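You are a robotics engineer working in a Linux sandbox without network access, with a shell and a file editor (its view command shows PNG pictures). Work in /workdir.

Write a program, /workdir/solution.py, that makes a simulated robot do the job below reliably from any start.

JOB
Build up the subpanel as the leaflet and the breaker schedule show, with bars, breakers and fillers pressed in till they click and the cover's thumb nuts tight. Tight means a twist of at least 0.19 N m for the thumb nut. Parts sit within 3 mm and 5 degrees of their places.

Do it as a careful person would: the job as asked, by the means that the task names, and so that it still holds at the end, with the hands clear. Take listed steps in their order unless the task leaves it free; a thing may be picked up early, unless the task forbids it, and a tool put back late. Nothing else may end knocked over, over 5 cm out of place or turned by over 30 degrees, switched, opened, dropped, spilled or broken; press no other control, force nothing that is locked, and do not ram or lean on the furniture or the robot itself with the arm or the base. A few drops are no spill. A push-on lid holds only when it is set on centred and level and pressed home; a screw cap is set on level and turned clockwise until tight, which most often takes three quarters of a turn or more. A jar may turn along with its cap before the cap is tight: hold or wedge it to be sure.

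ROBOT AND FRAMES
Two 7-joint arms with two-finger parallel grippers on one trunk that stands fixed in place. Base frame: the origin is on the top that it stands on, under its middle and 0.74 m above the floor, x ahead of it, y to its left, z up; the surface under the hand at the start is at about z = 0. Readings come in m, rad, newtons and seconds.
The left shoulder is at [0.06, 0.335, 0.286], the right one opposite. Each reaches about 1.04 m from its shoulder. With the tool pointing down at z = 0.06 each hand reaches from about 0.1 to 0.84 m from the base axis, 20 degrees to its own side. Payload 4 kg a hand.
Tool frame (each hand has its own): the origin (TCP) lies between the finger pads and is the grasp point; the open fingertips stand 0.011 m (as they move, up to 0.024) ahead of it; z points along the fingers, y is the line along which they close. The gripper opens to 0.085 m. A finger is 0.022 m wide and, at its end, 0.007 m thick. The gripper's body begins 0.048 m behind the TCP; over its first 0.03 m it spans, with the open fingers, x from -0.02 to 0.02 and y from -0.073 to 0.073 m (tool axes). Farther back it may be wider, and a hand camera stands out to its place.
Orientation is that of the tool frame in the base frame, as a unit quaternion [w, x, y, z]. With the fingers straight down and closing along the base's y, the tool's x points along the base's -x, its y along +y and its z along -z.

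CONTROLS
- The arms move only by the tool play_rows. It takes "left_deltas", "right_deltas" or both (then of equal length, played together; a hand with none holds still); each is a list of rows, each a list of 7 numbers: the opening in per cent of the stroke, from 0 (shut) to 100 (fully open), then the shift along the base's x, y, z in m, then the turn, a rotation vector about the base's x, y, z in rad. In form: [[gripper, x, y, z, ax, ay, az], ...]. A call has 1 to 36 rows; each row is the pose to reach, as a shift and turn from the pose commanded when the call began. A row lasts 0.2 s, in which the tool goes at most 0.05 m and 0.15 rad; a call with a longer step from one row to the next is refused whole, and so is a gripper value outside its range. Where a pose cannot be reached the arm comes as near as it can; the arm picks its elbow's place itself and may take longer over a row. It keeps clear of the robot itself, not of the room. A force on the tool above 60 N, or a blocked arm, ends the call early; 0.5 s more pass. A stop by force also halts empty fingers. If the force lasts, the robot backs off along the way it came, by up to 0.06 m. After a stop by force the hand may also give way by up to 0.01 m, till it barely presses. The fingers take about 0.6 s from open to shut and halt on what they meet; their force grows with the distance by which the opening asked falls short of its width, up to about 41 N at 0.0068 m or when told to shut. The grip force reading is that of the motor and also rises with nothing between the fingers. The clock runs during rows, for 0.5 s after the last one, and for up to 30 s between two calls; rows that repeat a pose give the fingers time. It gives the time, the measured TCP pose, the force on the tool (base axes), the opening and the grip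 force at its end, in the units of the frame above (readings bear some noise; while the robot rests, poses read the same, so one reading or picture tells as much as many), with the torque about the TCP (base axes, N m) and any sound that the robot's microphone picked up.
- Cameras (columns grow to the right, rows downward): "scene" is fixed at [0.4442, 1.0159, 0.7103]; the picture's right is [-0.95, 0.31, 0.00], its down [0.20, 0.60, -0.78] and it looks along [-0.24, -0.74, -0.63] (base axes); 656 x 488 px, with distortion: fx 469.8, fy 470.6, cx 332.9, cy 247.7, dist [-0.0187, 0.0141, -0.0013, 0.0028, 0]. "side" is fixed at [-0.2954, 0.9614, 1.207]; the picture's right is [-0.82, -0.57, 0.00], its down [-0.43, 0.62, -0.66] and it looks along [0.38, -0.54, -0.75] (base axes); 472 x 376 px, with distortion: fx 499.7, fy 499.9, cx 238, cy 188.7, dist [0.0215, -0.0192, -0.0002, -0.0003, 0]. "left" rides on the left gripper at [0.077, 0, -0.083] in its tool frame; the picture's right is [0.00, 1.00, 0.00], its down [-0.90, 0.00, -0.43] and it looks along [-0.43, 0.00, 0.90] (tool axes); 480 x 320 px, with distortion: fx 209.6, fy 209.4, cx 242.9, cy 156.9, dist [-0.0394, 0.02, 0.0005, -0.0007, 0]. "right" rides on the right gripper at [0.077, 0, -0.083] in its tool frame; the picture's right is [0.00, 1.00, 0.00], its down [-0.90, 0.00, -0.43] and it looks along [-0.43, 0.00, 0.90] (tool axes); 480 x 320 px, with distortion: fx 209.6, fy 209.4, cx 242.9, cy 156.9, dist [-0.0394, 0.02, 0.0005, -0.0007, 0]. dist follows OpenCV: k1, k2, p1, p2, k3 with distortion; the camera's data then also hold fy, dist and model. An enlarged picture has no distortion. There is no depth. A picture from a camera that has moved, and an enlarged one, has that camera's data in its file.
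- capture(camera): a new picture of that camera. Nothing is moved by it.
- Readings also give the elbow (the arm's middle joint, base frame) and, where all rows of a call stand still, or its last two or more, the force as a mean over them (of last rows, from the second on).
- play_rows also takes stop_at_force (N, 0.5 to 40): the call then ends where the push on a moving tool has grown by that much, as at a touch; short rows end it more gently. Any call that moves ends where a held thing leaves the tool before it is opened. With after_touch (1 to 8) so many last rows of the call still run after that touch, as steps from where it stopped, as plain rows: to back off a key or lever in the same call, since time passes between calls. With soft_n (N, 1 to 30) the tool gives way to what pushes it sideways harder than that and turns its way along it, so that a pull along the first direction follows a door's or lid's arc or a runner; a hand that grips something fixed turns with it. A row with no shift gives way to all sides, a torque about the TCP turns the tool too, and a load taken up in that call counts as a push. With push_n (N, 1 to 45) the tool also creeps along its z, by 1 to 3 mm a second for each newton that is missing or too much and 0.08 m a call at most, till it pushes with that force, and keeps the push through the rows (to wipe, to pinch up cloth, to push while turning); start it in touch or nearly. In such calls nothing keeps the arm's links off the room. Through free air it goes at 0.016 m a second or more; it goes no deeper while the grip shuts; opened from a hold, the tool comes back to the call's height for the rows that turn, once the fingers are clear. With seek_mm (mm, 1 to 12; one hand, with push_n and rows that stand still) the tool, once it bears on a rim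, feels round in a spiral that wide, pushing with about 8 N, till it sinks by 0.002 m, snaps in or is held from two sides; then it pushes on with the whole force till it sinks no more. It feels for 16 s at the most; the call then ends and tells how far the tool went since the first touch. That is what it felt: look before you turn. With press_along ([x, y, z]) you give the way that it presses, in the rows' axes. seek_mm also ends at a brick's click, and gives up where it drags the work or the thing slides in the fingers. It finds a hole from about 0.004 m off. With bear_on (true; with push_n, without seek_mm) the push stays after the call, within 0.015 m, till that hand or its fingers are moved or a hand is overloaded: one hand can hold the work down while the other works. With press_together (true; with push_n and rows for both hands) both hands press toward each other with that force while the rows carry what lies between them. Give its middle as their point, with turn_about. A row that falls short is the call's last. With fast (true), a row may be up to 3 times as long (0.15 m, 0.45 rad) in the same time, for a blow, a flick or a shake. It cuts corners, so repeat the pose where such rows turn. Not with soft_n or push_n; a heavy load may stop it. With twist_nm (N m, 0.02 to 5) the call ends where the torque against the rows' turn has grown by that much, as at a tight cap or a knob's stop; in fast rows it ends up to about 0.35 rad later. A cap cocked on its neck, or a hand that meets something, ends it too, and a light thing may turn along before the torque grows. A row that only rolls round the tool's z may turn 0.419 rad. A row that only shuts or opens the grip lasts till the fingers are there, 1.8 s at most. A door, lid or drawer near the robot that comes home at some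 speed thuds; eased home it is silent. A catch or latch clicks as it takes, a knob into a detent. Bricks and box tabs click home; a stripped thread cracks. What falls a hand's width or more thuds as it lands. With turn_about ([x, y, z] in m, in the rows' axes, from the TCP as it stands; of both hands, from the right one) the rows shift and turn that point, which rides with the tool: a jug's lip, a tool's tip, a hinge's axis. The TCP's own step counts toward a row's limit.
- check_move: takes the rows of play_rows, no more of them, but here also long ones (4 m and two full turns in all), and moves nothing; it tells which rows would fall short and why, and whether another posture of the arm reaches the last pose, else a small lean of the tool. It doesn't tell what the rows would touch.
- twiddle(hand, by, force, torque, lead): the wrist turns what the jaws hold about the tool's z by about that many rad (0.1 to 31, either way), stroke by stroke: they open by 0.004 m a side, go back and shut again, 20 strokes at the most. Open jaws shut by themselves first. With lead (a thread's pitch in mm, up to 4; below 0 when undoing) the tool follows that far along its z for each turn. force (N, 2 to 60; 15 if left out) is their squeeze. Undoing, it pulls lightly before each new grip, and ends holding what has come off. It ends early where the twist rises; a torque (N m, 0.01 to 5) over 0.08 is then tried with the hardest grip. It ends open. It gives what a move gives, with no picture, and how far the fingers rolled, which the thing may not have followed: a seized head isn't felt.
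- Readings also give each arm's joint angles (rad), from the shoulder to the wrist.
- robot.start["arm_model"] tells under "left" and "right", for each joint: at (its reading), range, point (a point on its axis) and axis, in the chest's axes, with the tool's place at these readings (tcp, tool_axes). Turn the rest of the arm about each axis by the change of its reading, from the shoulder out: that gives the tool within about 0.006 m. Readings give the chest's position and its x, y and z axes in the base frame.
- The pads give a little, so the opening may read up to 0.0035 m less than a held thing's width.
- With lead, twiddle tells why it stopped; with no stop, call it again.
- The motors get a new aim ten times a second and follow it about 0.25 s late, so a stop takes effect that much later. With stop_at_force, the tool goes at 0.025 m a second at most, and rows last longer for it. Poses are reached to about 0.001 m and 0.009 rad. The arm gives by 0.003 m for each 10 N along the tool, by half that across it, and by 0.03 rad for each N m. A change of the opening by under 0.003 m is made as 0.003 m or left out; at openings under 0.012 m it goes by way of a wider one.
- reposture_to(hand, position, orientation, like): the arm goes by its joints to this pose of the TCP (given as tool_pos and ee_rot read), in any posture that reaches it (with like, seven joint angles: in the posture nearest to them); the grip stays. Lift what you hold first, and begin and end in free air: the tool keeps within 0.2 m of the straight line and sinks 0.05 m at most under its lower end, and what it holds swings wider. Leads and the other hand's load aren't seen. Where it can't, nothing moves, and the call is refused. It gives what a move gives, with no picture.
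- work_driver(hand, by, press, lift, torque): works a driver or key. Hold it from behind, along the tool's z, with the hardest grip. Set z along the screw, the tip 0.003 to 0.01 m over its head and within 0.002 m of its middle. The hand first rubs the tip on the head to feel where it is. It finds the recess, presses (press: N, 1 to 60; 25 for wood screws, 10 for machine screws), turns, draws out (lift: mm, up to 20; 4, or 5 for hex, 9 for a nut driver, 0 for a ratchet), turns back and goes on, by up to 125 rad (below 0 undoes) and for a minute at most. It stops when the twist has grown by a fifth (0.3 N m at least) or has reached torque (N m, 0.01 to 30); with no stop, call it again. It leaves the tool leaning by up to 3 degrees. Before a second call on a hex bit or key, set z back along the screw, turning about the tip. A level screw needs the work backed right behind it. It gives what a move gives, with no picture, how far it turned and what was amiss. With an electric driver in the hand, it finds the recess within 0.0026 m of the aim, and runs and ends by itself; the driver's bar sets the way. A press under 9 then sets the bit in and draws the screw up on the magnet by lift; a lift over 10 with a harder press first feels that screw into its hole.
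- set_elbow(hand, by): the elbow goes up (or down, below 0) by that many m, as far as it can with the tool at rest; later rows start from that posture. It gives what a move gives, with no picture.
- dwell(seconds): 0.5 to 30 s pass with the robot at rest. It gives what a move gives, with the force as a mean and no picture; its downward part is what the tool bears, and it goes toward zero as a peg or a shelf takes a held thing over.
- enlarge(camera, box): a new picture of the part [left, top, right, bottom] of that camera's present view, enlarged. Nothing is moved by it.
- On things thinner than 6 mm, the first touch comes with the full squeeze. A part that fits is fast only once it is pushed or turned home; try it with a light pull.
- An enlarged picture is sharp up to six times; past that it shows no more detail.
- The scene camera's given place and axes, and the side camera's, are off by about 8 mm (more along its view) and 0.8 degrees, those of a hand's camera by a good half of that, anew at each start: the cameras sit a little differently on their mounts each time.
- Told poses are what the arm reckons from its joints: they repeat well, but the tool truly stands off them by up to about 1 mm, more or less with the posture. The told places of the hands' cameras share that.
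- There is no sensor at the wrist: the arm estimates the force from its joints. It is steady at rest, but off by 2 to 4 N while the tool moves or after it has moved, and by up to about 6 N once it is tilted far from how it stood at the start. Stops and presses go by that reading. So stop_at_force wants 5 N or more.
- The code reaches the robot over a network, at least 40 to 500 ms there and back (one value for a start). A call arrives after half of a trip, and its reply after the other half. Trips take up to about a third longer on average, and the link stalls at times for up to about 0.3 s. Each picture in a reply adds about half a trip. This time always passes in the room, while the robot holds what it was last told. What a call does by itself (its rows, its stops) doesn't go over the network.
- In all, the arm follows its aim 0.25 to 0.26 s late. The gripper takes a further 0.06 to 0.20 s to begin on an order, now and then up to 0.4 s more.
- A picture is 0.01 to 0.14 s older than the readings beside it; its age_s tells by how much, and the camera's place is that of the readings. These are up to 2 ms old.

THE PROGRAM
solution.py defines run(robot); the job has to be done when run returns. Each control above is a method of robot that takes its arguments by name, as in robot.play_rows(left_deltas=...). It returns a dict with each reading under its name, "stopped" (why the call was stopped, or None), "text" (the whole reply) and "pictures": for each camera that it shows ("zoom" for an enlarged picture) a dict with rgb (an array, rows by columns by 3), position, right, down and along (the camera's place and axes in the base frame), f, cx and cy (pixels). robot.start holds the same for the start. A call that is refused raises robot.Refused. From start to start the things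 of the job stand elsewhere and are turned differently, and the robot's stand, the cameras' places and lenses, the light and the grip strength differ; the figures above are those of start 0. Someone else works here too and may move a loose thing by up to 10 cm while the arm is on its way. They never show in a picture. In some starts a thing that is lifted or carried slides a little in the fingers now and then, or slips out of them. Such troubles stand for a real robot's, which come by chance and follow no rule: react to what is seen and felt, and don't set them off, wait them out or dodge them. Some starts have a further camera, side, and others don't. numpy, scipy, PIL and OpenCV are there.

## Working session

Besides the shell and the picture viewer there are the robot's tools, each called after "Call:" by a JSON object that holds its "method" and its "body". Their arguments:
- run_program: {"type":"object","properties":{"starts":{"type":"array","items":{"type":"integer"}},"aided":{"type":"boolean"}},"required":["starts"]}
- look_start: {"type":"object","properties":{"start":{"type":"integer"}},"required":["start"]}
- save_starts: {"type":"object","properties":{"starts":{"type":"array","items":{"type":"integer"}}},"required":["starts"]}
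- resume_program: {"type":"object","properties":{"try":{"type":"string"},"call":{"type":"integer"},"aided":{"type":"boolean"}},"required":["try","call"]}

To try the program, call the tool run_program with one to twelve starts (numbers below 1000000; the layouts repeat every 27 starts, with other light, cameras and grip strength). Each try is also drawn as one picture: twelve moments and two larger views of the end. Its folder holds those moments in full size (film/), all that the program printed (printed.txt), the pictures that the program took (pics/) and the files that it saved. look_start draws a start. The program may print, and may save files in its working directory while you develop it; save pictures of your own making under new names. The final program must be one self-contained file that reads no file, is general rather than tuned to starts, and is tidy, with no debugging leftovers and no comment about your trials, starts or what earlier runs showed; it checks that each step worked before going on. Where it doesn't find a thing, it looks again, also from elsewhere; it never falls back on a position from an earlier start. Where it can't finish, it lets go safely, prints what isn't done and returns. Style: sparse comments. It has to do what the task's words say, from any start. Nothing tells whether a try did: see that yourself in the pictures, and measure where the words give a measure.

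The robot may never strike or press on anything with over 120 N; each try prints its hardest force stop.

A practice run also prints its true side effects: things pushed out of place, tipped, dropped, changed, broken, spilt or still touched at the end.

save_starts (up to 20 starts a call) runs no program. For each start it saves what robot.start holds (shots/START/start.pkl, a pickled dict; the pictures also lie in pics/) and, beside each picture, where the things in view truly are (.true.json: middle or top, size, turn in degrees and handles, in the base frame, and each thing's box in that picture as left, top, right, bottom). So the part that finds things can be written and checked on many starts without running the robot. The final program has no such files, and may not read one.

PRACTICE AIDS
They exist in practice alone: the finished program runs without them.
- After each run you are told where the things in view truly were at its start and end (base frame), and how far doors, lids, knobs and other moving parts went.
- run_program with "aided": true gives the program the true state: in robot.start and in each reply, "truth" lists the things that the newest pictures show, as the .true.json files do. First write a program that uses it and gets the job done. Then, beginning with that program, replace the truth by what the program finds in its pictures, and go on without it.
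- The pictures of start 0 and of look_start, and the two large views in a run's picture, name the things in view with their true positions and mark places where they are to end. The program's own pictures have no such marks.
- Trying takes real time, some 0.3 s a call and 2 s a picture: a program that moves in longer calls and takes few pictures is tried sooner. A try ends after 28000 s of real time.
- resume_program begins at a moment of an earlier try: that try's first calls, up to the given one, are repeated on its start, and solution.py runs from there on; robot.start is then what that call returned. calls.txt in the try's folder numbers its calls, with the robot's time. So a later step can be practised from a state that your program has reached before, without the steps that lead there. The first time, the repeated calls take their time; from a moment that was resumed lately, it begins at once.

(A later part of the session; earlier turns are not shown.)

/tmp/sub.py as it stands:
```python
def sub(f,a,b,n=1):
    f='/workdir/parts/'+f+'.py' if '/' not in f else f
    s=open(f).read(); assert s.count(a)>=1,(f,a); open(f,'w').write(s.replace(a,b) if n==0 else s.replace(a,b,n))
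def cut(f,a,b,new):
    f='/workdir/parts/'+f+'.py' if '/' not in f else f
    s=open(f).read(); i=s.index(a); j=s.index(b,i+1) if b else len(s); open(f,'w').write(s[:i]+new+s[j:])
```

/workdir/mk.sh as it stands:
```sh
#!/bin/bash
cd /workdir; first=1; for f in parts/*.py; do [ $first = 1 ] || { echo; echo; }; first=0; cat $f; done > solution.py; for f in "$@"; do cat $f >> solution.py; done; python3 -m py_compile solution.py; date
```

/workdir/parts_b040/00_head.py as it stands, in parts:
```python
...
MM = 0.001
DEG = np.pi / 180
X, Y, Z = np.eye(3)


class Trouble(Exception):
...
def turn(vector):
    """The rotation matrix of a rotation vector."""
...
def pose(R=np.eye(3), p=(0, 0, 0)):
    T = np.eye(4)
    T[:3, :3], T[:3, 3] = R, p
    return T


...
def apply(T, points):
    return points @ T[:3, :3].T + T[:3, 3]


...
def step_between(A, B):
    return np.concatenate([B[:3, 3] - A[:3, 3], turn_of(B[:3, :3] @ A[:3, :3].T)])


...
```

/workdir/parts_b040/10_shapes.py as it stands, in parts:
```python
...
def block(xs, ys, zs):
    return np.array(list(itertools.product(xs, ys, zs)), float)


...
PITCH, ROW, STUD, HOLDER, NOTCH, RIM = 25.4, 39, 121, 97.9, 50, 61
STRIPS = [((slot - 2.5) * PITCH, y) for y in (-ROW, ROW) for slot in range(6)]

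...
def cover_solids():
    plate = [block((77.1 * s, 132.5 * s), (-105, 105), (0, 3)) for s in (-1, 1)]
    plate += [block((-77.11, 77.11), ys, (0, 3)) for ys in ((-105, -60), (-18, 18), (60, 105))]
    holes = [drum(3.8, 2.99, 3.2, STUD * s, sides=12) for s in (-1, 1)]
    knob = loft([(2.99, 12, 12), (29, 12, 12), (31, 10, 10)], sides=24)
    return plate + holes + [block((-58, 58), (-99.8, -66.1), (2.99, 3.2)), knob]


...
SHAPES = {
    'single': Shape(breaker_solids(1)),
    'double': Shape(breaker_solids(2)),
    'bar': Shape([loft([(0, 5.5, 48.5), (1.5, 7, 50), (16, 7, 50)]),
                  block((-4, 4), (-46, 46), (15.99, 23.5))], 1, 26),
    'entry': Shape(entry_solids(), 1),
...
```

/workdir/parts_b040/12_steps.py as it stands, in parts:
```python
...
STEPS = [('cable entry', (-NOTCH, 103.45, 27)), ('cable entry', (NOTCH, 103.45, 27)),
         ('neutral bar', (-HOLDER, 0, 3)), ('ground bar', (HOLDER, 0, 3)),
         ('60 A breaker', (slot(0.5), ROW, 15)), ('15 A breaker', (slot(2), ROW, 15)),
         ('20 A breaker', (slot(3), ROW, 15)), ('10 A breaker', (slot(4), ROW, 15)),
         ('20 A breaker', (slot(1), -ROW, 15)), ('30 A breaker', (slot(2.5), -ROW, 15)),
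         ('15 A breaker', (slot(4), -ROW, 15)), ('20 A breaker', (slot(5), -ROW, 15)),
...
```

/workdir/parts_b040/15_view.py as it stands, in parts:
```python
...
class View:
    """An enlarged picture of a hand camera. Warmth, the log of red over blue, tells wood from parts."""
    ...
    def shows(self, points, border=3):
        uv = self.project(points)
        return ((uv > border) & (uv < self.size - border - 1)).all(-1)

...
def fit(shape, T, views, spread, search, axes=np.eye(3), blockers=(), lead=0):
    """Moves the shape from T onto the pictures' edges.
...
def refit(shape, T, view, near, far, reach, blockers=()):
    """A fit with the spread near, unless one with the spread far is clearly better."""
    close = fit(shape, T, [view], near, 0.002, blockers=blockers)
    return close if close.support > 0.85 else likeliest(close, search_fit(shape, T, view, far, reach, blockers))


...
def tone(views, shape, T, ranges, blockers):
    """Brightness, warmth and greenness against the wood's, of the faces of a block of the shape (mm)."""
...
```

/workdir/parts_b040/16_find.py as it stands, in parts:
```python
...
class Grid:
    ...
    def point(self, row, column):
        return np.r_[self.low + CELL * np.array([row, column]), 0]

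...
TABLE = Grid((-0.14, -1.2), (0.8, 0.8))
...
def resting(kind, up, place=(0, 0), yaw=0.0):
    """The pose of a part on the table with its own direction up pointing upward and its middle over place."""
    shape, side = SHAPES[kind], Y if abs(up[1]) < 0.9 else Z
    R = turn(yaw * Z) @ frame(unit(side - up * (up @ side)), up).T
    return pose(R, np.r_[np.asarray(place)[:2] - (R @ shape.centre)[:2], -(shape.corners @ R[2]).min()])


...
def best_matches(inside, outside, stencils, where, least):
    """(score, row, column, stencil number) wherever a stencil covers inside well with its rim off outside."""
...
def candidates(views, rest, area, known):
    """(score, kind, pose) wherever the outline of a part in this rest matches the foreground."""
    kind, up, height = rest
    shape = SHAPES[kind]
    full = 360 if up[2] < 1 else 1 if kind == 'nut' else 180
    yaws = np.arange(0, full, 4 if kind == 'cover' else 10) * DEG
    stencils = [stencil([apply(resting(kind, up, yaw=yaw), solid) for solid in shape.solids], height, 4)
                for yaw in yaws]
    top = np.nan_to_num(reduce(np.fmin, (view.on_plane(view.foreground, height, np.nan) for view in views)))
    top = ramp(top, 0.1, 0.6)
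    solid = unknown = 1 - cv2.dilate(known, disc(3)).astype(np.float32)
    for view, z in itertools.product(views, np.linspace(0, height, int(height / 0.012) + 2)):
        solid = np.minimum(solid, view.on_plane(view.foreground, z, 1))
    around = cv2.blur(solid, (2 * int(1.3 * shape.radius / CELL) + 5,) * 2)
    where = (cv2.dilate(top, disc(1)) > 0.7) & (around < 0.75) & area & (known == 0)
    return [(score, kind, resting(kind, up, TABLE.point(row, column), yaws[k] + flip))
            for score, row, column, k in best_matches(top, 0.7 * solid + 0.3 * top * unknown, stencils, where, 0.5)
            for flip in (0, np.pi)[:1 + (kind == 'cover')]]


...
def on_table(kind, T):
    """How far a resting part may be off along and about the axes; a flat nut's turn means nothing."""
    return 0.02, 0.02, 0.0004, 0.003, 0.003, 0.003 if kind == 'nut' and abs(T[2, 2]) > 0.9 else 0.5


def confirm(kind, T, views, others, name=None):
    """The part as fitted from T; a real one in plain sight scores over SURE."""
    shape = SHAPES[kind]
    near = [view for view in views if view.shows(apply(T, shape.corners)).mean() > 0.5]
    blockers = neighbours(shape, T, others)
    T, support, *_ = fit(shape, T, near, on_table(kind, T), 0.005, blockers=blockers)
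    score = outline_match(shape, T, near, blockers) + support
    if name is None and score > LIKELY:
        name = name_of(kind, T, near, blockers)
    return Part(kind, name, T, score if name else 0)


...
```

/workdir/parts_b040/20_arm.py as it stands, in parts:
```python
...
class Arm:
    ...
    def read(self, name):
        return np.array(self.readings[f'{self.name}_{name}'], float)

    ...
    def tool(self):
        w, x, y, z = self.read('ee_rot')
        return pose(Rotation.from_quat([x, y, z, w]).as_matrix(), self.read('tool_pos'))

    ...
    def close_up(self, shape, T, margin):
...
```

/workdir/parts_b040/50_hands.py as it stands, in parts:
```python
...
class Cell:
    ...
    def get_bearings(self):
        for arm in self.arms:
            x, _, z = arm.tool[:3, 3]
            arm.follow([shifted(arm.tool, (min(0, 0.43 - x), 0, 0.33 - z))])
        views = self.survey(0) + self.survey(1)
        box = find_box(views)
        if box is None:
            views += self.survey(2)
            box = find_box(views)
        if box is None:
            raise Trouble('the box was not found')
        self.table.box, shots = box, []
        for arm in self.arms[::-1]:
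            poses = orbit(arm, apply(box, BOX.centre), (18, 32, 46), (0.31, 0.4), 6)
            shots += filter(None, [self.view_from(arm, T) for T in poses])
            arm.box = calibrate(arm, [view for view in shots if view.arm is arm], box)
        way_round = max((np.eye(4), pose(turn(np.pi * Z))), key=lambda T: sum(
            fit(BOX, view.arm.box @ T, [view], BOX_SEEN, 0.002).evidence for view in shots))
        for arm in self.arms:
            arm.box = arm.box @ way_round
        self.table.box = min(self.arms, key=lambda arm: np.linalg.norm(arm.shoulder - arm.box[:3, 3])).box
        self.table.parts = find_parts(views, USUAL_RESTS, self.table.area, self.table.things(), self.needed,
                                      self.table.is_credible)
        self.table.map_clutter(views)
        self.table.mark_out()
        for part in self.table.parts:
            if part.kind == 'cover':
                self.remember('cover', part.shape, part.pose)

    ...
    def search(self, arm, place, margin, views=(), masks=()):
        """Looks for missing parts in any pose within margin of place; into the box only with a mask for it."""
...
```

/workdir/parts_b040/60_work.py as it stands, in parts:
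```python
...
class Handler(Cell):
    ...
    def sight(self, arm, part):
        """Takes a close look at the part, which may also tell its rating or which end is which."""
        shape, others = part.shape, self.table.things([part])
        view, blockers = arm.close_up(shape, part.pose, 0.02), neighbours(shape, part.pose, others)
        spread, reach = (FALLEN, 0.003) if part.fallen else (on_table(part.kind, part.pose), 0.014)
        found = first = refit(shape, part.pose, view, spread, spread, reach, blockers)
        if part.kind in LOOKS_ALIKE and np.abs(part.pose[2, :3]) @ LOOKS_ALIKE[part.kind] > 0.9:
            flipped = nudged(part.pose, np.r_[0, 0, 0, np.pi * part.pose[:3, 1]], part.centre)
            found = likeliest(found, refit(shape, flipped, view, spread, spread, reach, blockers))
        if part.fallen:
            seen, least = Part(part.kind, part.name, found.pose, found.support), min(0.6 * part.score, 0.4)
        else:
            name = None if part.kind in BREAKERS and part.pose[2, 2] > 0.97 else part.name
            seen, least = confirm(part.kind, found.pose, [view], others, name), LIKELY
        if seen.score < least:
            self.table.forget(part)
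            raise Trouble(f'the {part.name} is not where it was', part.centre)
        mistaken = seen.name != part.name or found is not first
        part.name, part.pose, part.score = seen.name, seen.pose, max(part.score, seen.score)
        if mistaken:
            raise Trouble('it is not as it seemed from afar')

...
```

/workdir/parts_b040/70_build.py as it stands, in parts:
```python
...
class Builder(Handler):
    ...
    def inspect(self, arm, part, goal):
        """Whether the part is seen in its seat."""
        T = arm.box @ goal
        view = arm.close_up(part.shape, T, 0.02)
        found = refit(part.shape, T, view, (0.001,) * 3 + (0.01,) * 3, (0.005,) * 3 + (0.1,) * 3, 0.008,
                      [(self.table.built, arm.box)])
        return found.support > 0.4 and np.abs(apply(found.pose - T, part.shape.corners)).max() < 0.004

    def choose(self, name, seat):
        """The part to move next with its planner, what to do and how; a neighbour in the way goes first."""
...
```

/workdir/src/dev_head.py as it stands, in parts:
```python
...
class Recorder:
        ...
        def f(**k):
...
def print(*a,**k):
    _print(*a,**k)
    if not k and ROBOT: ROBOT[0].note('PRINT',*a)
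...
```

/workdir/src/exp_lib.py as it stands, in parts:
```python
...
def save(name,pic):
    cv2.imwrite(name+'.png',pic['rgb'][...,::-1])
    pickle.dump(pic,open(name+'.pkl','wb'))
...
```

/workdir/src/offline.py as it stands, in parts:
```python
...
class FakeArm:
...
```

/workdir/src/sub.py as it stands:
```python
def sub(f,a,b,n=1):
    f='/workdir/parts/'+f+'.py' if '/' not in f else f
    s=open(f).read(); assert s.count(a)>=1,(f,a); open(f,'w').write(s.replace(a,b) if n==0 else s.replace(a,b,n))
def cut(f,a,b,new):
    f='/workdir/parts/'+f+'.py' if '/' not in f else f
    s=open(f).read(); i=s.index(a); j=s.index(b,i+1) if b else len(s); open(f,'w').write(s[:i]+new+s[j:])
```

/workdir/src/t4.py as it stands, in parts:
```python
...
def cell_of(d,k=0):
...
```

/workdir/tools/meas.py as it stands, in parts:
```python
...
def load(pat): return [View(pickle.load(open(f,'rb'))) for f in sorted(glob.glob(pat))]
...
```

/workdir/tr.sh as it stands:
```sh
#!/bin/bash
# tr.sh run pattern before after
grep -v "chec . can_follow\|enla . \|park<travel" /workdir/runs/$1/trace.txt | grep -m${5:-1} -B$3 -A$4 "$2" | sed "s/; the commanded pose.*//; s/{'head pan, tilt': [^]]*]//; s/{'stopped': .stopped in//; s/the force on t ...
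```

View /workdir/v/a.png

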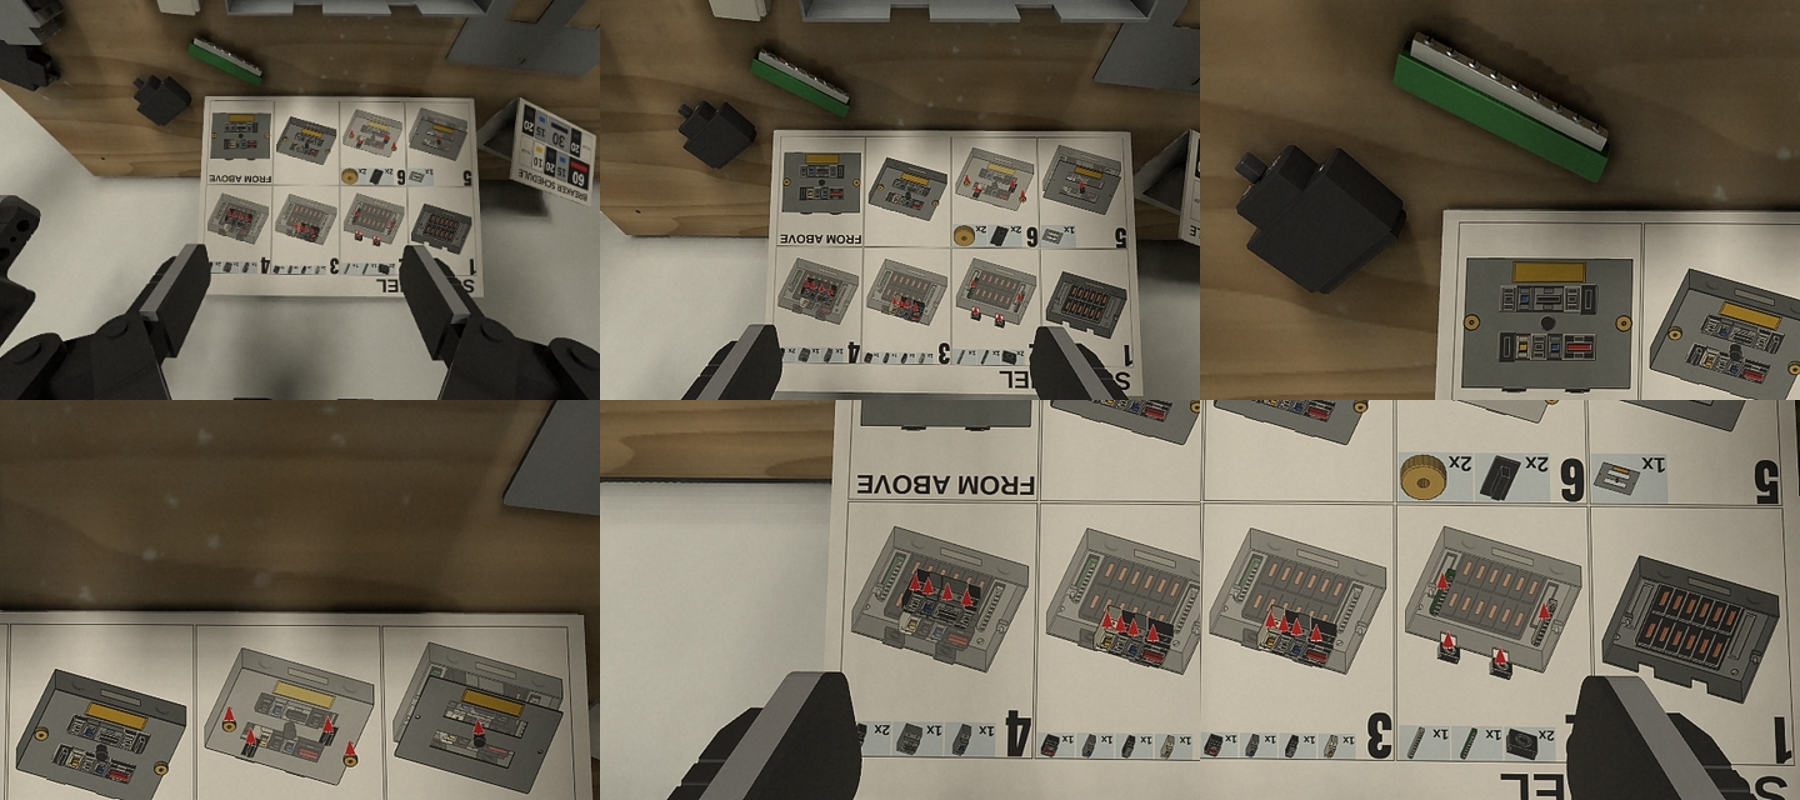

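```bash
cd /workdir; python3 - <<'EOF'
import pickle,glob,re,numpy as np
from PIL import Image, ImageDraw
def grab(name,count):
    ims=[]
    for d in sorted(glob.glob('runs/040_start*')):
        L=open(d+'/trace.txt').read().split('\n')
        for k,l in enumerate(L):
            if re.search(name,l):
                n=[int(x.split()[0]) for x in L[:k] if ' enla ' in x][-1]
                im=Image.fromarray(pickle.load(open(f'{d}/views/{n}.pkl','rb'))['rgb']).resize((300,200)); ImageDraw.Draw(im).text((5,5),d[-3:]+' '+str(n),fill='yellow'); ims.append(im)
    return ims[::max(1,len(ims)//count)][:count]
ims=grab('sight cable entry',18)+grab('sight (neutral|ground) bar',6)+grab('sight filler',6)
W=Image.new('RGB',(1800,1000))
for k,im in enumerate(ims): W.paste(im,(k%6*300,k//6*200))
W.save('v/a.png')
EOF
```

```text
(no output)
```

View /workdir/v/a.png

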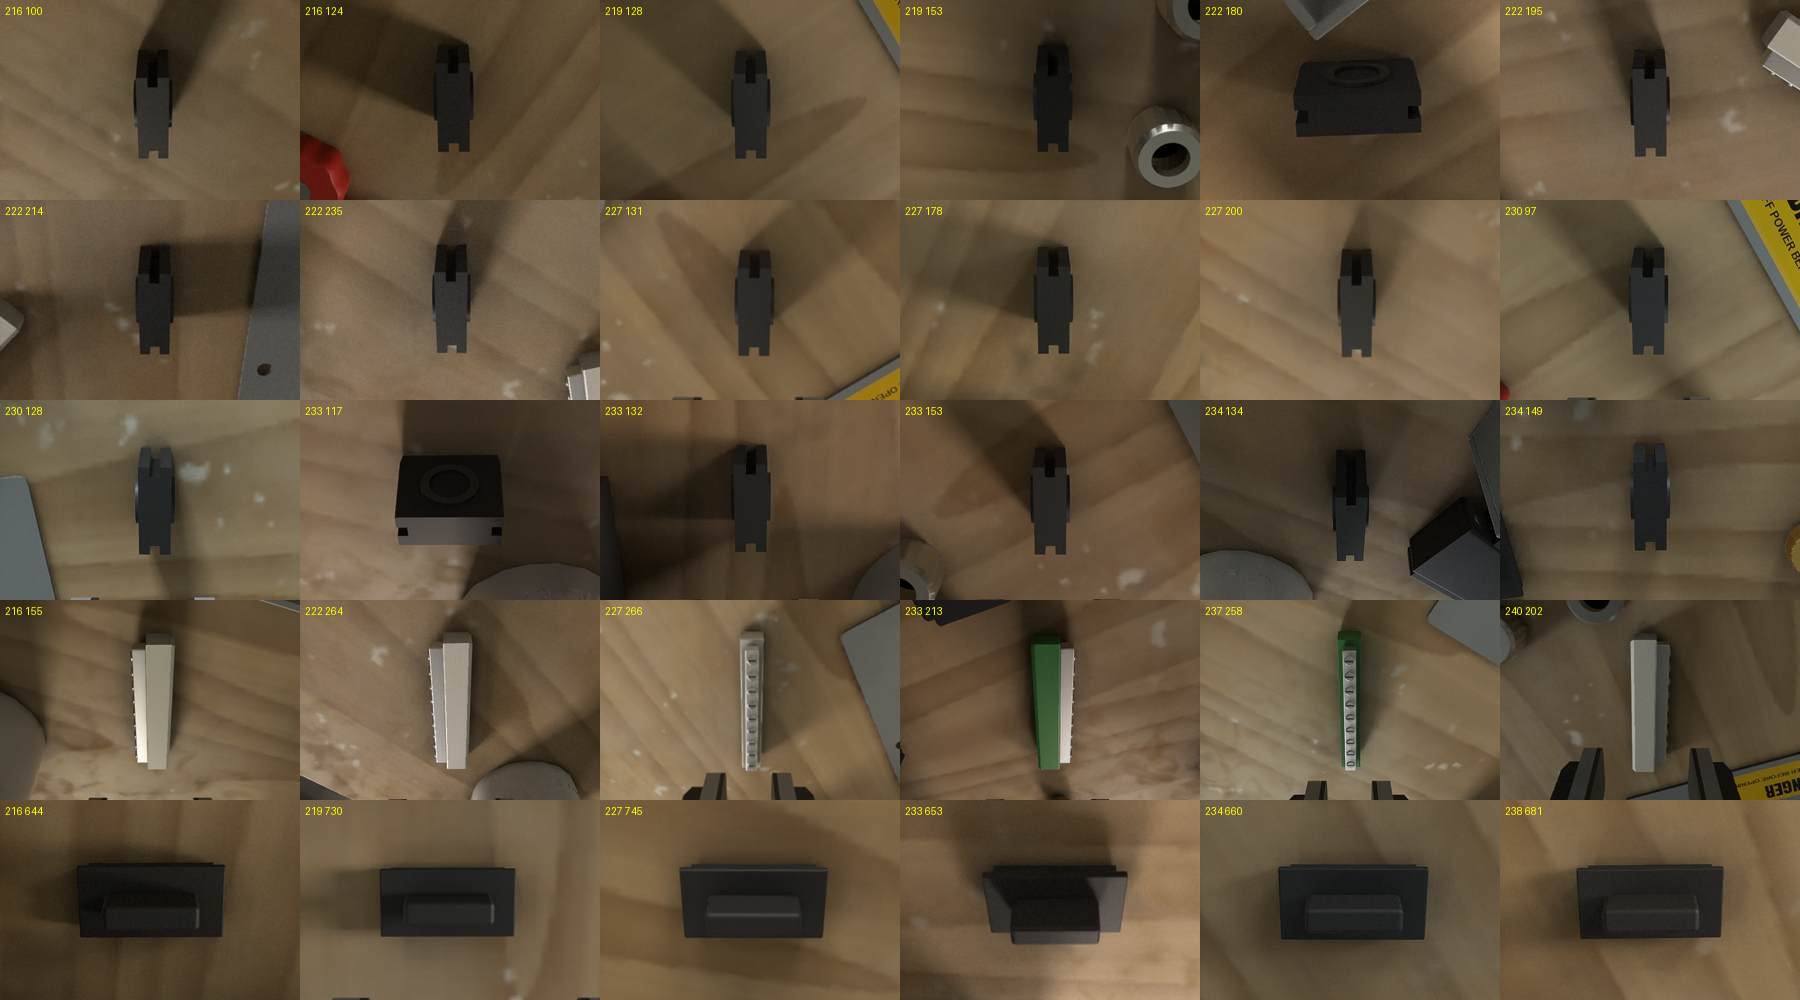

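```bash
cd /workdir; cat > /tmp/e.py <<'EOF'
exec(open('/workdir/src/sub.py').read())
sub('10_shapes','''STRIPS = [''','''LABEL = (-58, 58), (-99.8, -66.1), (2.99, 3.2)
STRIPS = [''')
sub('10_shapes','[block((-58, 58), (-99.8, -66.1), (2.99, 3.2)), knob]','[block(*LABEL), knob]')
sub('16_find','''    return [(score, kind, resting(kind, up, TABLE.point(row, column), yaws[k] + flip))
            for score, row, column, k in best_matches(top, 0.7 * solid + 0.3 * top * unknown, stencils, where, 0.5)
            for flip in (0, np.pi)[:1 + (kind == 'cover')]]
''','''    return [(score, kind, resting(kind, up, TABLE.point(row, column), yaws[k]))
            for score, row, column, k in best_matches(top, 0.7 * solid + 0.3 * top * unknown, stencils, where, 0.5)]
''')
sub('16_find','''def confirm(kind, T, views, others, name=None):''','''def by_label(kind, T, views, blockers):
    """T, or for the cover the half turn from it if that is where its yellow label shows."""
    if kind != 'cover':
        return T
    return max(T, T @ HALF_TURN, key=lambda T: np.nan_to_num(tone(views, SHAPES[kind], T, LABEL, blockers)[2] - 0.25))


def confirm(kind, T, views, others, name=None):''')
sub('16_find','''    T, support, *_ = fit(shape, T, near, on_table(kind, T), 0.005, blockers=blockers)
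''','''    T, support, *_ = fit(shape, by_label(kind, T, near, blockers), near, on_table(kind, T), 0.005, blockers=blockers)
''')
sub('00_head','''X, Y, Z = np.eye(3)
''','''X, Y, Z = np.eye(3)
HALF_TURN = np.diag([-1.0, -1, 1, 1])
''')
sub('50_hands','max((np.eye(4), pose(turn(np.pi * Z))), key','max(np.eye(4), HALF_TURN, key')
sub('60_work','''        found = first = refit(shape, part.pose, view, spread, spread, reach, blockers)
''','''        found = refit(shape, by_label(part.kind, part.pose, [view], blockers), view, spread, spread, reach, blockers)
''')
sub('60_work','''        mistaken = seen.name != part.name or found is not first
''','''        mistaken = seen.name != part.name or np.linalg.norm(step_between(part.pose, seen.pose)[3:]) > 2
''')
sub('70_build','''        T = arm.box @ goal
        view = arm.close_up(part.shape, T, 0.02)
        found = refit(part.shape, T, view, (0.001,) * 3 + (0.01,) * 3, (0.005,) * 3 + (0.1,) * 3, 0.008,
                      [(self.table.built, arm.box)])
''','''        T, blockers = arm.box @ goal, [(self.table.built, arm.box)]
        view = arm.close_up(part.shape, T, 0.02)
        found = refit(part.shape, by_label(part.kind, T, [view], blockers), view, (0.001,) * 3 + (0.01,) * 3,
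                      (0.005,) * 3 + (0.1,) * 3, 0.008, blockers)
''')
EOF
python3 /tmp/e.py; ./mk.sh; cat src/offline.py; cat src/t29.py
```

```text
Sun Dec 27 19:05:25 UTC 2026
import pickle,sys,glob,json,time
sys.path.insert(0,'/workdir/tools')
from mont import mont
for f in sorted(glob.glob('/workdir/parts/*.py')): exec(compile(open(f).read(),f,'exec'))
np.set_printoptions(precision=2,suppress=True,linewidth=170)
class Fake:
    class Refused(Exception): pass
    def __init__(s,start): s.start=start
class FakeArm:
    def __init__(s,name): s.name=name; s.camera_error=np.eye(4)
def load_views(d,arms=None,name='views.pkl'):
    arms=arms or {n:FakeArm(n) for n in('left','right')}; V=[]
    for p in pickle.load(open(f'{d}/{name}','rb')):
        a=arms[p['hand']]; a.tool,a.opening=p['tool'],p['opening']; v=View(p,a); v.rgb=p['rgb']; v.d=p; V.append(v)
    for a in arms.values():
        if not hasattr(a,'wood'): a.wood=wood_tone([v for v in V if v.arm is a][:18])
    return V,arms
def draw(v,items,scale=2,gamma=0.7):
    im=cv2.resize((255*(v.rgb[...,::-1]/255.)**gamma).astype(np.uint8),None,fx=scale,fy=scale,interpolation=cv2.INTER_CUBIC)
    for it in items:
        sh,T=it[:2]; k,o=v.open_edges(sh,T,it[2] if len(it)>2 else ())
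        for u in v.project(apply(T,sh.points[k])):
            q=np.round((u+.5)*scale-.5).astype(int); im[q[1]:q[1]+1+(scale>2),q[0]:q[0]+1+(scale>2)]=(255,0,255)
    return im
def yaw_of(T): return np.degrees(np.arctan2(-T[0,1],T[1,1]))
KIND={'cable entry':'entry','subpanel cover':'cover','double breaker':'double','single breaker':'single','neutral bar':'bar','ground bar':'bar','filler plate':'filler','thumb nut':'nut'}
def load_run(d):
    V,arms=load_views(d); out=pickle.load(open(d+'/out.pkl','rb'))
    for n,a in arms.items(): a.camera_error,a.box=out[n]
    return V,arms,pickle.load(open(d+'/start.pkl','rb'))
def upgrade(s):
    if not isinstance(s.planes,list): s.planes=np.split(s.planes,s.first[1:]); s.balls=np.array([ball(x) for x in s.solids])
# replay get_bearings on recorded views; memory and results
import sys,resource; args=sys.argv[1:]; sys.argv=sys.argv[:1]
exec(open('/workdir/src/offline.py').read()); cv2.setNumThreads(1)
def rss():
if len(args)==1: print('base',rss())
for d in args:
    st=pickle.load(open(d+'/start.pkl','rb')); c=Builder(Fake(st)); tr=st['truth']; tr=tr['things'] if isinstance(tr,dict) else tr
    L=[l for l in open(d+'/trace.txt') if ' enla ' in l or 'STATE' in l]; L=L[:next((i for i,l in enumerate(L) if 'STATE' in l or 'remember' in l),len(L))]
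    def view(n):
        p=pickle.load(open(f'{d}/views/{n}.pkl','rb')); f=FakeArm(p['hand']); f.tool,f.opening=p['tool'],p['opening']; v=View(p,f); v.arm=c.arms[p['hand']=='right']; return v
    S=[int(l.split()[0]) for l in L if 'look' in l]; O=[int(l.split()[0]) for l in L if 'look' not in l]
    def survey(k):
        V=[view(n) for n in S] if k==0 else []
        for a in c.arms if V else []: a.wood=wood_tone([v for v in V if v.arm is a][-10:])
        return V
    c.survey=survey; c.view_from=lambda a,T: view(O.pop(0)) if O else None; c.remember=lambda *a:None
    for a in c.arms: a.follow=lambda *a:None
    t0=time.time(); c.get_bearings()
    def err(p): return min([np.linalg.norm(p.centre-t['centre']) for t in tr if KIND.get(t['name'])==p.kind],default=0)
    P=c.table.parts
    print(d[5:],len(S),'%.0fs'%(time.time()-t0),rss(),(c.table.box[:3,3]*1000).round(1),'miss',dict(c.missing()),'mean %.3f'%np.mean([p.score for p in P]),[(p.name,round(float(p.score),2),'ok' if err(p)<0.008 else 'BAD') for p in P if p.score<SURE or (err(p)>0.008 and p.kind!='nut')],'clutter',int((c.table.clutter>0).sum()),flush=True)
```

```bash
cd /workdir; cat > src/t45.py <<'EOF'
import sys,re; args=sys.argv[1:]; sys.argv=sys.argv[:1]
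exec(open('/workdir/src/t4.py').read().split('def dry')[0]); cv2.setNumThreads(1)
seat=pose(p=np.array(STEPS[12][1])*MM); sh=SHAPES['cover']
for d in args:
    if not os.path.exists(d+'/state_12.pkl'): continue
    c=cell_of(d,12); tb=c.table; L=open(d+'/trace.txt').read().split('\n')
    def view(n):
        p=pickle.load(open(f'{d}/views/{n}.pkl','rb')); f=FakeArm(p['hand']); f.tool,f.opening=p['tool'],p['opening']; v=View(p,f); v.arm=c.arms[p['hand']=='right']; return v
    i0=next(i for i,l in enumerate(L) if 'STATE' in l or 'remember' in l)
    S=[view(int(l.split()[0])) for l in L[:i0] if ' enla ' in l and 'look' in l]
    cov=[p for p in tb.parts if p.kind=='cover']
    if not cov: print(d,'no cover'); continue
    cov=cov[0]; near=[v for v in S if v.shows(apply(cov.pose,sh.corners)).mean()>0.5]
    g=lambda T,V: np.round([tone(V,sh,T@H,LABEL,[])[2] for H in (np.eye(4),HALF_TURN)],2)
    out=[g(cov.pose,near)]
    F=[f for f in pickle.load(open(d+'/fits.pkl','rb')) if f[1]=='cover']
    for n,k,T,prior,tr in F:
        tag=[l for l in L if l.startswith(f'{n} ')][0].split()[4][:14]
        if 'look_at_l' not in tag and os.path.exists(f'{d}/views/{n}.pkl'): out+=[tag[9:12],g(T,[view(n)])]
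    T0=cov.pose; pl=[]
    for H in (np.eye(4),HALF_TURN):
        cov.pose=T0@H; txt=''
        for m in range(4):
            try: p,P,act,mv=c.choose('cover',seat)
            except Trouble: txt+='FAIL'; tb.parts.append(cov); break
            txt+=mv.arm.name[0]+act[:3]+str(round(np.degrees(np.arccos(-mv.grasp.tool[2,2]))))
            if act=='seat': break
            p.pose=mv.goal
        pl.append(txt)
    print(d[-12:],int(d.split('start')[1])%27,*out,pl,flush=True)
EOF
(OMP_NUM_THREADS=1 timeout 570 python3 src/t45.py runs/040_* runs/034_start1[34]* > /tmp/o1.txt 2>&1 &); OMP_NUM_THREADS=1 timeout 570 python3 src/t45.py runs/03[78]_* > /tmp/o2.txt 2>&1; sleep 5; cat /tmp/o1.txt /tmp/o2.txt
```

```text
040_start216 0 [ 0.77 -0.04] sig [ 0.65 -0.04] loo [-0.04 -0.04] ins [ 0.33 -0.04] ['lsea0', 'lsea0']
040_start219 3 [-0.05  0.67] sig [-0.05  0.72] sig [-0.05  0.71] loo [-0.07  0.71] ins [-0.06  0.72] ['rsea12', 'rsea12']
040_start222 6 [ 0.68 -0.04] sig [ 0.5  -0.04] loo [-0.02 -0.04] ins [ 0.38 -0.03] ['rsea0', 'rsea0']
040_start227 11 [ 0.47 -0.03] sig [ 0.35 -0.04] loo [-0.   -0.04] ins [ 0.41 -0.04] ['rsea0', 'rsea0']
040_start230 14 [-0.04  0.65] sig [-0.04  0.7 ] loo [-0.06  0.69] ins [-0.05  0.64] ['lsea0', 'lsea0']
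040_start233 17 [-0.05  0.61] sig [-0.05  0.72] loo [-0.06  0.74] ins [-0.05  0.67] ['lsea0', 'lsea0']
040_start234 18 [ 0.44 -0.04] sig [ 0.33 -0.04] loo [-0.   -0.04] ins [ 0.37 -0.03] ['rsea0', 'rsea0']
040_start237 21 [ 0.58 -0.04] sig [ 0.48 -0.03] loo [-0.02 -0.04] loo [-0.02 -0.04] ins [ 0.38 -0.03] ['rsea0', 'rsea0']
040_start238 22 [ 0.53 -0.05] sig [ 0.48 -0.05] loo [ 0.04 -0.03] ins [ 0.42 -0.03] ['rsea0', 'rsea0']
040_start240 24 [ 0.65 -0.04] sig [ 0.43 -0.04] loo [-0.02 -0.04] ins [ 0.35 -0.03] ['lsea0', 'lsea0']
040_start241 25 [-0.03  0.62] sig [-0.03  0.7 ] loo [-0.07  0.59] ins [-0.06  0.62] ['lsea0', 'lsea0']
040_start242 26 [ 0.62 -0.04] sig [ 0.64 -0.05] loo [-0.02 -0.04] ins [ 0.34 -0.03] ['lsea0', 'lsea0']
034_start136 1 [ 0.61 -0.04] sig [ 0.53 -0.04] loo [-0.04 -0.04] ins [ 0.28 -0.04] ['lsea0', 'lsea0']
034_start137 2 [-0.05  0.51] sig [-0.04  0.54] loo [-0.05  0.48] ins [-0.05  0.49] ['rsea0', 'rsea0']
034_start139 4 [-0.05  0.58] sig [-0.05  0.41] loo [-0.05  0.15] ins [-0.05  0.22] ['rsea0', 'rsea0']
034_start140 5 [ 0.74 -0.05] sig [ 0.48 -0.05] loo [ 0.05 -0.04] ins [ 0.41 -0.03] ['rsea0', 'rsea0']
034_start143 8 [ 0.48 -0.04] sig [ 0.26 -0.04] loo [-0.01 -0.04] ins [ 0.36 -0.04] ['lsea0', 'lsea0']
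034_start144 9 [-0.04  0.51] sig [-0.04  0.5 ] loo [-0.05  0.15] ins [-0.05  0.24] ['lsea0', 'lsea0']
034_start147 12 [ 0.39 -0.04] sig [ 0.28 -0.05] loo [ 0.04 -0.04] ins [ 0.39 -0.03] ['rsea0', 'rsea0']
037_start162 0 [ 0.55 -0.04] sig [ 0.39 -0.04] loo [ 0.01 -0.04] ins [ 0.39 -0.04] ['lsea0', 'lsea0']
037_start165 3 [ 0.53 -0.04] sig [ 0.33 -0.04] loo [-0.05 -0.04] ins [ 0.26 -0.03] ['rsea12', 'rsea12']
037_start167 5 [-0.06  0.81] sig [-0.05  0.93] loo [-0.06  0.77] ins [-0.06  0.78] ['rsea0', 'rsea0']
037_start168 6 [-0.04  0.6 ] sig [-0.04  0.75] loo [-0.06  0.68] ins [-0.06  0.67] ['rsea0', 'rsea0']
037_start170 8 [ 0.64 -0.04] sig [ 0.29 -0.05] loo [-0.02 -0.04] ins [ 0.33 -0.04] ['rsea0', 'rsea0']
037_start171 9 [-0.04  0.58] sig [-0.04  0.57] loo [-0.05  0.17] ins [-0.05  0.22] ['lsea0', 'lsea0']
037_start173 11 [-0.04  0.58] sig [-0.03  0.71] loo [-0.06  0.69] ins [-0.06  0.61] ['rsea0', 'rsea0']
037_start176 14 [-0.04  0.55] sig [-0.04  0.6 ] loo [-0.06  0.57] ins [-0.06  0.55] ['lsea0', 'lsea0']
037_start177 15 [ 0.54 -0.05] sig [ 0.25 -0.04] loo [-0.03 -0.04] ins [ 0.31 -0.03] ['rsea0', 'rsea0']
037_start180 18 [ 0.57 -0.04] sig [ 0.54 -0.04] loo [ 0.01 -0.04] ins [ 0.31 -0.03] ['rsea0', 'rsea0']
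037_start183 21 [ 0.54 -0.03] sig [ 0.43 -0.03] loo [-0.02 -0.04] ins [ 0.35 -0.03] ['rsea0', 'rsea0']
038_start190 1 [-0.05  0.52] sig [-0.04  0.57] loo [-0.06  0.54] ins [-0.05  0.54] ['lsea0', 'lsea0']
038_start191 2 [-0.04  0.57] sig [-0.05  0.63] loo [-0.06  0.59] ins [-0.05  0.59] ['rsea0', 'rsea0']
038_start193 4 [ 0.6  -0.05] sig [ 0.4  -0.04] loo [-0.02 -0.04] ins [ 0.37 -0.04] ['rsea0', 'rsea0']
038_start196 7 [ 0.75 -0.03] sig [ 0.52 -0.04] loo [-0.03 -0.04] ins [ 0.39 -0.03] ['lsea0', 'lsea0']
038_start199 10 [-0.03  0.59] sig [-0.03  0.66] loo [-0.06  0.7 ] ins [-0.05  0.65] ['rsea0', 'rsea0']
038_start201 12 [ 0.69 -0.05] sig [ 0.28 -0.05] loo [-0.03 -0.03] ins [ 0.38 -0.03] ['rsea0', 'rsea0']
038_start202 13 [ 0.73 -0.04] sig [ 0.59 -0.04] loo [-0.02 -0.04] ins [ 0.35 -0.03] ['lsea0', 'lsea0']
038_start205 16 [ 0.46 -0.04] sig [ 0.56 -0.04] loo [ 0.63 -0.03] ins [ 0.6  -0.04] ['rsea0', 'rsea0']
038_start208 19 [-0.03  0.57] sig [-0.03  0.72] loo [-0.06  0.67] ins [-0.05  0.67] ['rsea0', 'rsea0']
038_start209 20 [-0.05  0.54] sig [-0.05  0.65] loo [-0.06  0.61] ins [-0.06  0.63] ['lsea0', 'lsea0']
038_start212 23 [-0.05  0.72] sig [-0.05  0.75] loo [-0.06  0.73] ins [-0.05  0.73] ['lsea0', 'lsea0']
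```

```bash
cd /workdir; sed -i 's/LABEL, blockers)\[2\] - 0.25))/LABEL, blockers)[2] - 0.1))/' parts/16_find.py; cat > src/chk.py <<'EOF'
import sys,pickle,glob,re,collections
for d in sys.argv[1:]:
    L=pickle.load(open(d+'/log.pkl','rb')); C=collections.Counter(); tw=[]; turned=0
    for n,k,r in L:
        if isinstance(r,dict):
            C.update(x.strip() for x in (r.get('heard') or '').split(',') if x.strip())
            if n=='twiddle':
                turned+=r['fingers rolled']
                if 'twist' in str(r['stopped']): tw.append((round(turned,1),str(r['stopped']))); turned=0
    print(d[-3:],dict(C),[(t,re.findall(r'[\d.]+ N m',s)) for t,s in tw])
print(tw[-1]); print([r['text'][:600] for n,k,r in L if n=='twiddle'][-1])
EOF
python3 src/chk.py runs/040_*; grep -h "stopped" runs/040_*/trace.txt | sed "s/.*'stopped': //; s/[0-9.]\+/N/g" | cut -c1-110 | sort | uniq -c | sort -rn | head -20
```

```text
216 {'snap': 12, 'thud': 2} [(37.9, []), (38.3, [])]
219 {'thud': 3, 'snap': 15, 'pop': 3} [(37.9, []), (38.3, [])]
222 {'snap': 12, 'thud': 1} [(38.7, []), (38.3, [])]
227 {'snap': 13, 'pop': 1} [(38.3, []), (37.9, [])]
230 {'snap': 12} [(37.9, []), (38.7, [])]
233 {'snap': 12} [(38.3, []), (38.3, [])]
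234 {'snap': 12} [(37.9, []), (37.9, [])]
237 {'snap': 12, 'thud': 2} [(38.9, []), (37.9, [])]
238 {'snap': 12, 'thud': 2} [(38.7, []), (37.9, [])]
240 {'snap': 12} [(37.9, []), (38.3, [])]
241 {'snap': 12} [(37.9, []), (37.9, [])]
242 {'snap': 12} [(38.3, []), (37.9, [])]
(37.9, 'the twist at the wrist rose to the torque asked for')
time_s: 1912.9
left_tool_pos: [0.3209, -0.0014, 0.0928]
left_ee_rot: [0.004, 0.986, -0.168, -0.003]
left_wrist_force: [-0.1, -1.9, 0.1]
left_mean force: [-0.03, -1.85, 0.09]
left_ft_torque: [0.19, -0.02, 0.02]
left_grip_width: 0.0364
left_gripper_force: 0.0
left_joint angles: [0.651, 0.585, -0.349, 1.888, 0.278, 0.714, -0.82]
left_elbow: [0.2471, 0.1949, 0.6379]
right_tool_pos: [0.1183, -0.6556, 0.3005]
right_ee_rot: [-0.001, 1.0, 0.0, 0.001]
right_wrist_force: [-0.1, -1.0, -0.9]
right_mean force: [-0.11, -0.98, -0.87]
right_ft_torque: [0.05, -0.03, -0.21]
right_grip_width: 0.0852
right_grippe
     26 "stopped in row N (right hand): the force on the tool changed by as much as was asked; the commanded pose now 
     24 'the twist at the wrist rose to the torque asked for', 'fingers rolled': N, 'strokes': N}
     12 "stopped in row N (left hand): the force on the tool changed by as much as was asked; the commanded pose now l
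     10 'stopped in row N (right hand): the held thing left the tool; the commanded pose is now the measured one', 'st
      7 'stopped in row N (right hand): the held thing left the tool; the commanded pose is now the measured one', 'he
      1 'stopped in row N (left hand): the held thing left the tool; the commanded pose is now the measured one', 'sto
      1 'stopped in row N (left hand): the held thing left the tool; the commanded pose is now the measured one', 'hea
      1     PRINT Trouble: the right arm was stopped: stopped in row N (right hand): the held thing left the tool; the
```

```bash
cd /workdir; for r in 040_start237 038_start211 038_start205; do echo == $r; ./tr.sh $r "PRINT Trouble: the" 7 8 | cut -c1-230; done
```

```text
== 040_start237
439 881s play r pick<bring<install p[ 36.1 -716.2 90.9] F[-1. 2. 1.] w85.3 
440 884s play r feel<pick<bring p[ 37.2 -717.6 20.5] F[-1. -0. 1.] w85.3 
441 886s play r set_grip<close<pick p[ 37.1 -717.6 20.6] F[-1. 1. 2.] w76.0 
442 887s play r rise<pick<bring p[ 37.1 -717. 120.1] F[-2. 0. -2.] w76.0 
443 891s play r travel<reach<set_down p[ 284.1 -797.5 134.2] F[0. 2. 2.] w51.9 row 12 (right hand): the held thing left the tool
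 PRINT Trouble with the 10 A breaker: the 10 A breaker slipped out of the fingers
444 891s play r travel<view_from<look p[ 285.2 -796.4 137.6] F[1. 1. 1.] w0.0 row 1 (right hand): the held thing left the tool
 PRINT Trouble: the right arm was stopped: stopped in row 1 (right hand): the held thing left the tool
445 894s play r travel<view_from<look p[ 228.4 -745. 327.3] F[-0. 1. 1.] w0.0 
446 896s play r set_grip<view_from<look p[ 228.8 -745.2 327.1] F[-1. 1. 1.] w85.3 
 stock missing {} [('10', 290, -796, 35, 1.82)]
 choose ('10 A breaker', array([ 0.29, -0.8 , 0.04]), 'seat', 'right')
448 906s play r travel<reach<pick p[ 290.6 -794.9 167.4] F[-1. 3. 2.] w49.1 
 sight 10 A breaker [-0. 0. -0.3 0.2 -0.2 0.1] score 1.82 
451 908s play r pick<bring<install p[ 289.5 -796.2 138.5] F[-1. 2. -1.] w49.1 
452 911s play r feel<pick<bring p[ 289.9 -795.8 67. ] F[0. 1. 1.] w49.1 
== 038_start211
250 671s play l travel<reach<pick p[ 170. -330.6 132.1] F[-0. -1. -2.] w58.1 
 sight cable entry [ 1.9 -1.8 -0. -0. 0. 1.3] score 1.18 true-est [-1.5 1.7 5.9] z0.013 tilt 75 yaw 70.0
253 673s play l pick<bring<install p[ 172.6 -332.1 102.5] F[-0. -0. -1.] w58.1 
254 677s play l feel<pick<bring p[ 172.7 -333.1 31.8] F[ 0. -0. -0.] w58.1 
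255 679s play l set_grip<close<pick p[ 172.7 -332.9 31.5] F[-0. -1. 0.] w38.5 
256 680s play l rise<pick<bring p[ 172.7 -332.4 132. ] F[-1. -0. -1.] w28.7 
 PRINT Trouble with the cable entry: the cable entry slipped out of the fingers
 PRINT Trouble: the left arm was stopped: stopped in row 1 (left hand): the held thing left the tool
259 693s play r travel<view_from<look p[ 306.8 -333.5 302.3] F[ 1. -1. -1.] w85.1 
 stock missing {'cable entry': 1} []
261 703s play r travel<view_from<look p[ 306.4 -331.8 302.2] F[-1. -2. -0.] w85.1 
263 708s play r travel<view_from<look p[ 261.4 -181.4 279.7] F[ 1. -1. -0.] w85.1 
264 709s play r untwist<travel<view_from p[ 261.6 -181.6 279.7] F[ 1. -1. -0.] w85.1 
265 713s repo r reposture<untwist<travel p[ 261.2 -181.6 279.9] F[-1. -1. -0.] w85.1 
266 714s play r untwist<travel<view_from p[ 261.8 -180.5 279.9] F[-0. -1. -0.] w85.1 
 stock missing {} [('ca', 188, -439, 6, 1.69)]
== 038_start205
484 1081s play r rise<pick<bring p[ 216. -775.1 119.7] F[ 1. 0. -3.] w76.0 
485 1084s play r travel<reach<set_down p[ 135. -647.6 120.9] F[ 2. -0. -3.] w76.0 
 load moved [ 0.4 -0.2 -0.5 0. 0.1 -0.3] True true-est [-0.7 -0.5 0.9] z0.114 tilt 90 yaw -116.0
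488 1086s play r set_down<bring<install p[ 134.4 -648.6 89.3] F[ 2. 0. -2.] w76.0 
489 1088s play r feel<set_down<bring p[ 135.1 -648.6 50.6] F[ 1. -1. -0.] w38.1 row 9 (right hand): the held thing left the tool
 PRINT Trouble with the 20 A breaker: the 20 A breaker slipped out of the fingers
490 1089s play r travel<view_from<look p[ 133.7 -650.9 89.2] F[ 1. 0. -3.] w0.0 row 2 (right hand): the held thing left the tool
 PRINT Trouble: the right arm was stopped: stopped in row 2 (right hand): the held thing left the tool
491 1093s play r travel<view_from<look p[ 174.7 -626.9 327.5] F[ 2. -0. -3.] w0.0 
492 1094s play r set_grip<view_from<look p[ 174.8 -626.9 327.2] F[ 2. -0. -3.] w85.2 
 stock missing {} [('20', 126, -662, 12, 1.6)]
 choose ('20 A breaker', array([ 0.13, -0.66, 0.01]), 'set down', 'right')
494 1105s play r travel<reach<pick p[ 129.4 -662.1 120.8] F[ 1. 0. -1.] w85.2 
 sight 20 A breaker [-0.6 -0.2 -1.6 -0. 0.2 0.1] score 1.86 true-est [-0.9 0.4 1.1] z0.012 tilt 90 yaw 0.0
497 1107s play r pick<bring<install p[ 128.1 -661.9 89.6] F[ 0. -0. -0.] w85.2 
498 1110s play r feel<pick<bring p[ 128.4 -662.5 19.7] F[ 0. -0. 1.] w85.2 
```

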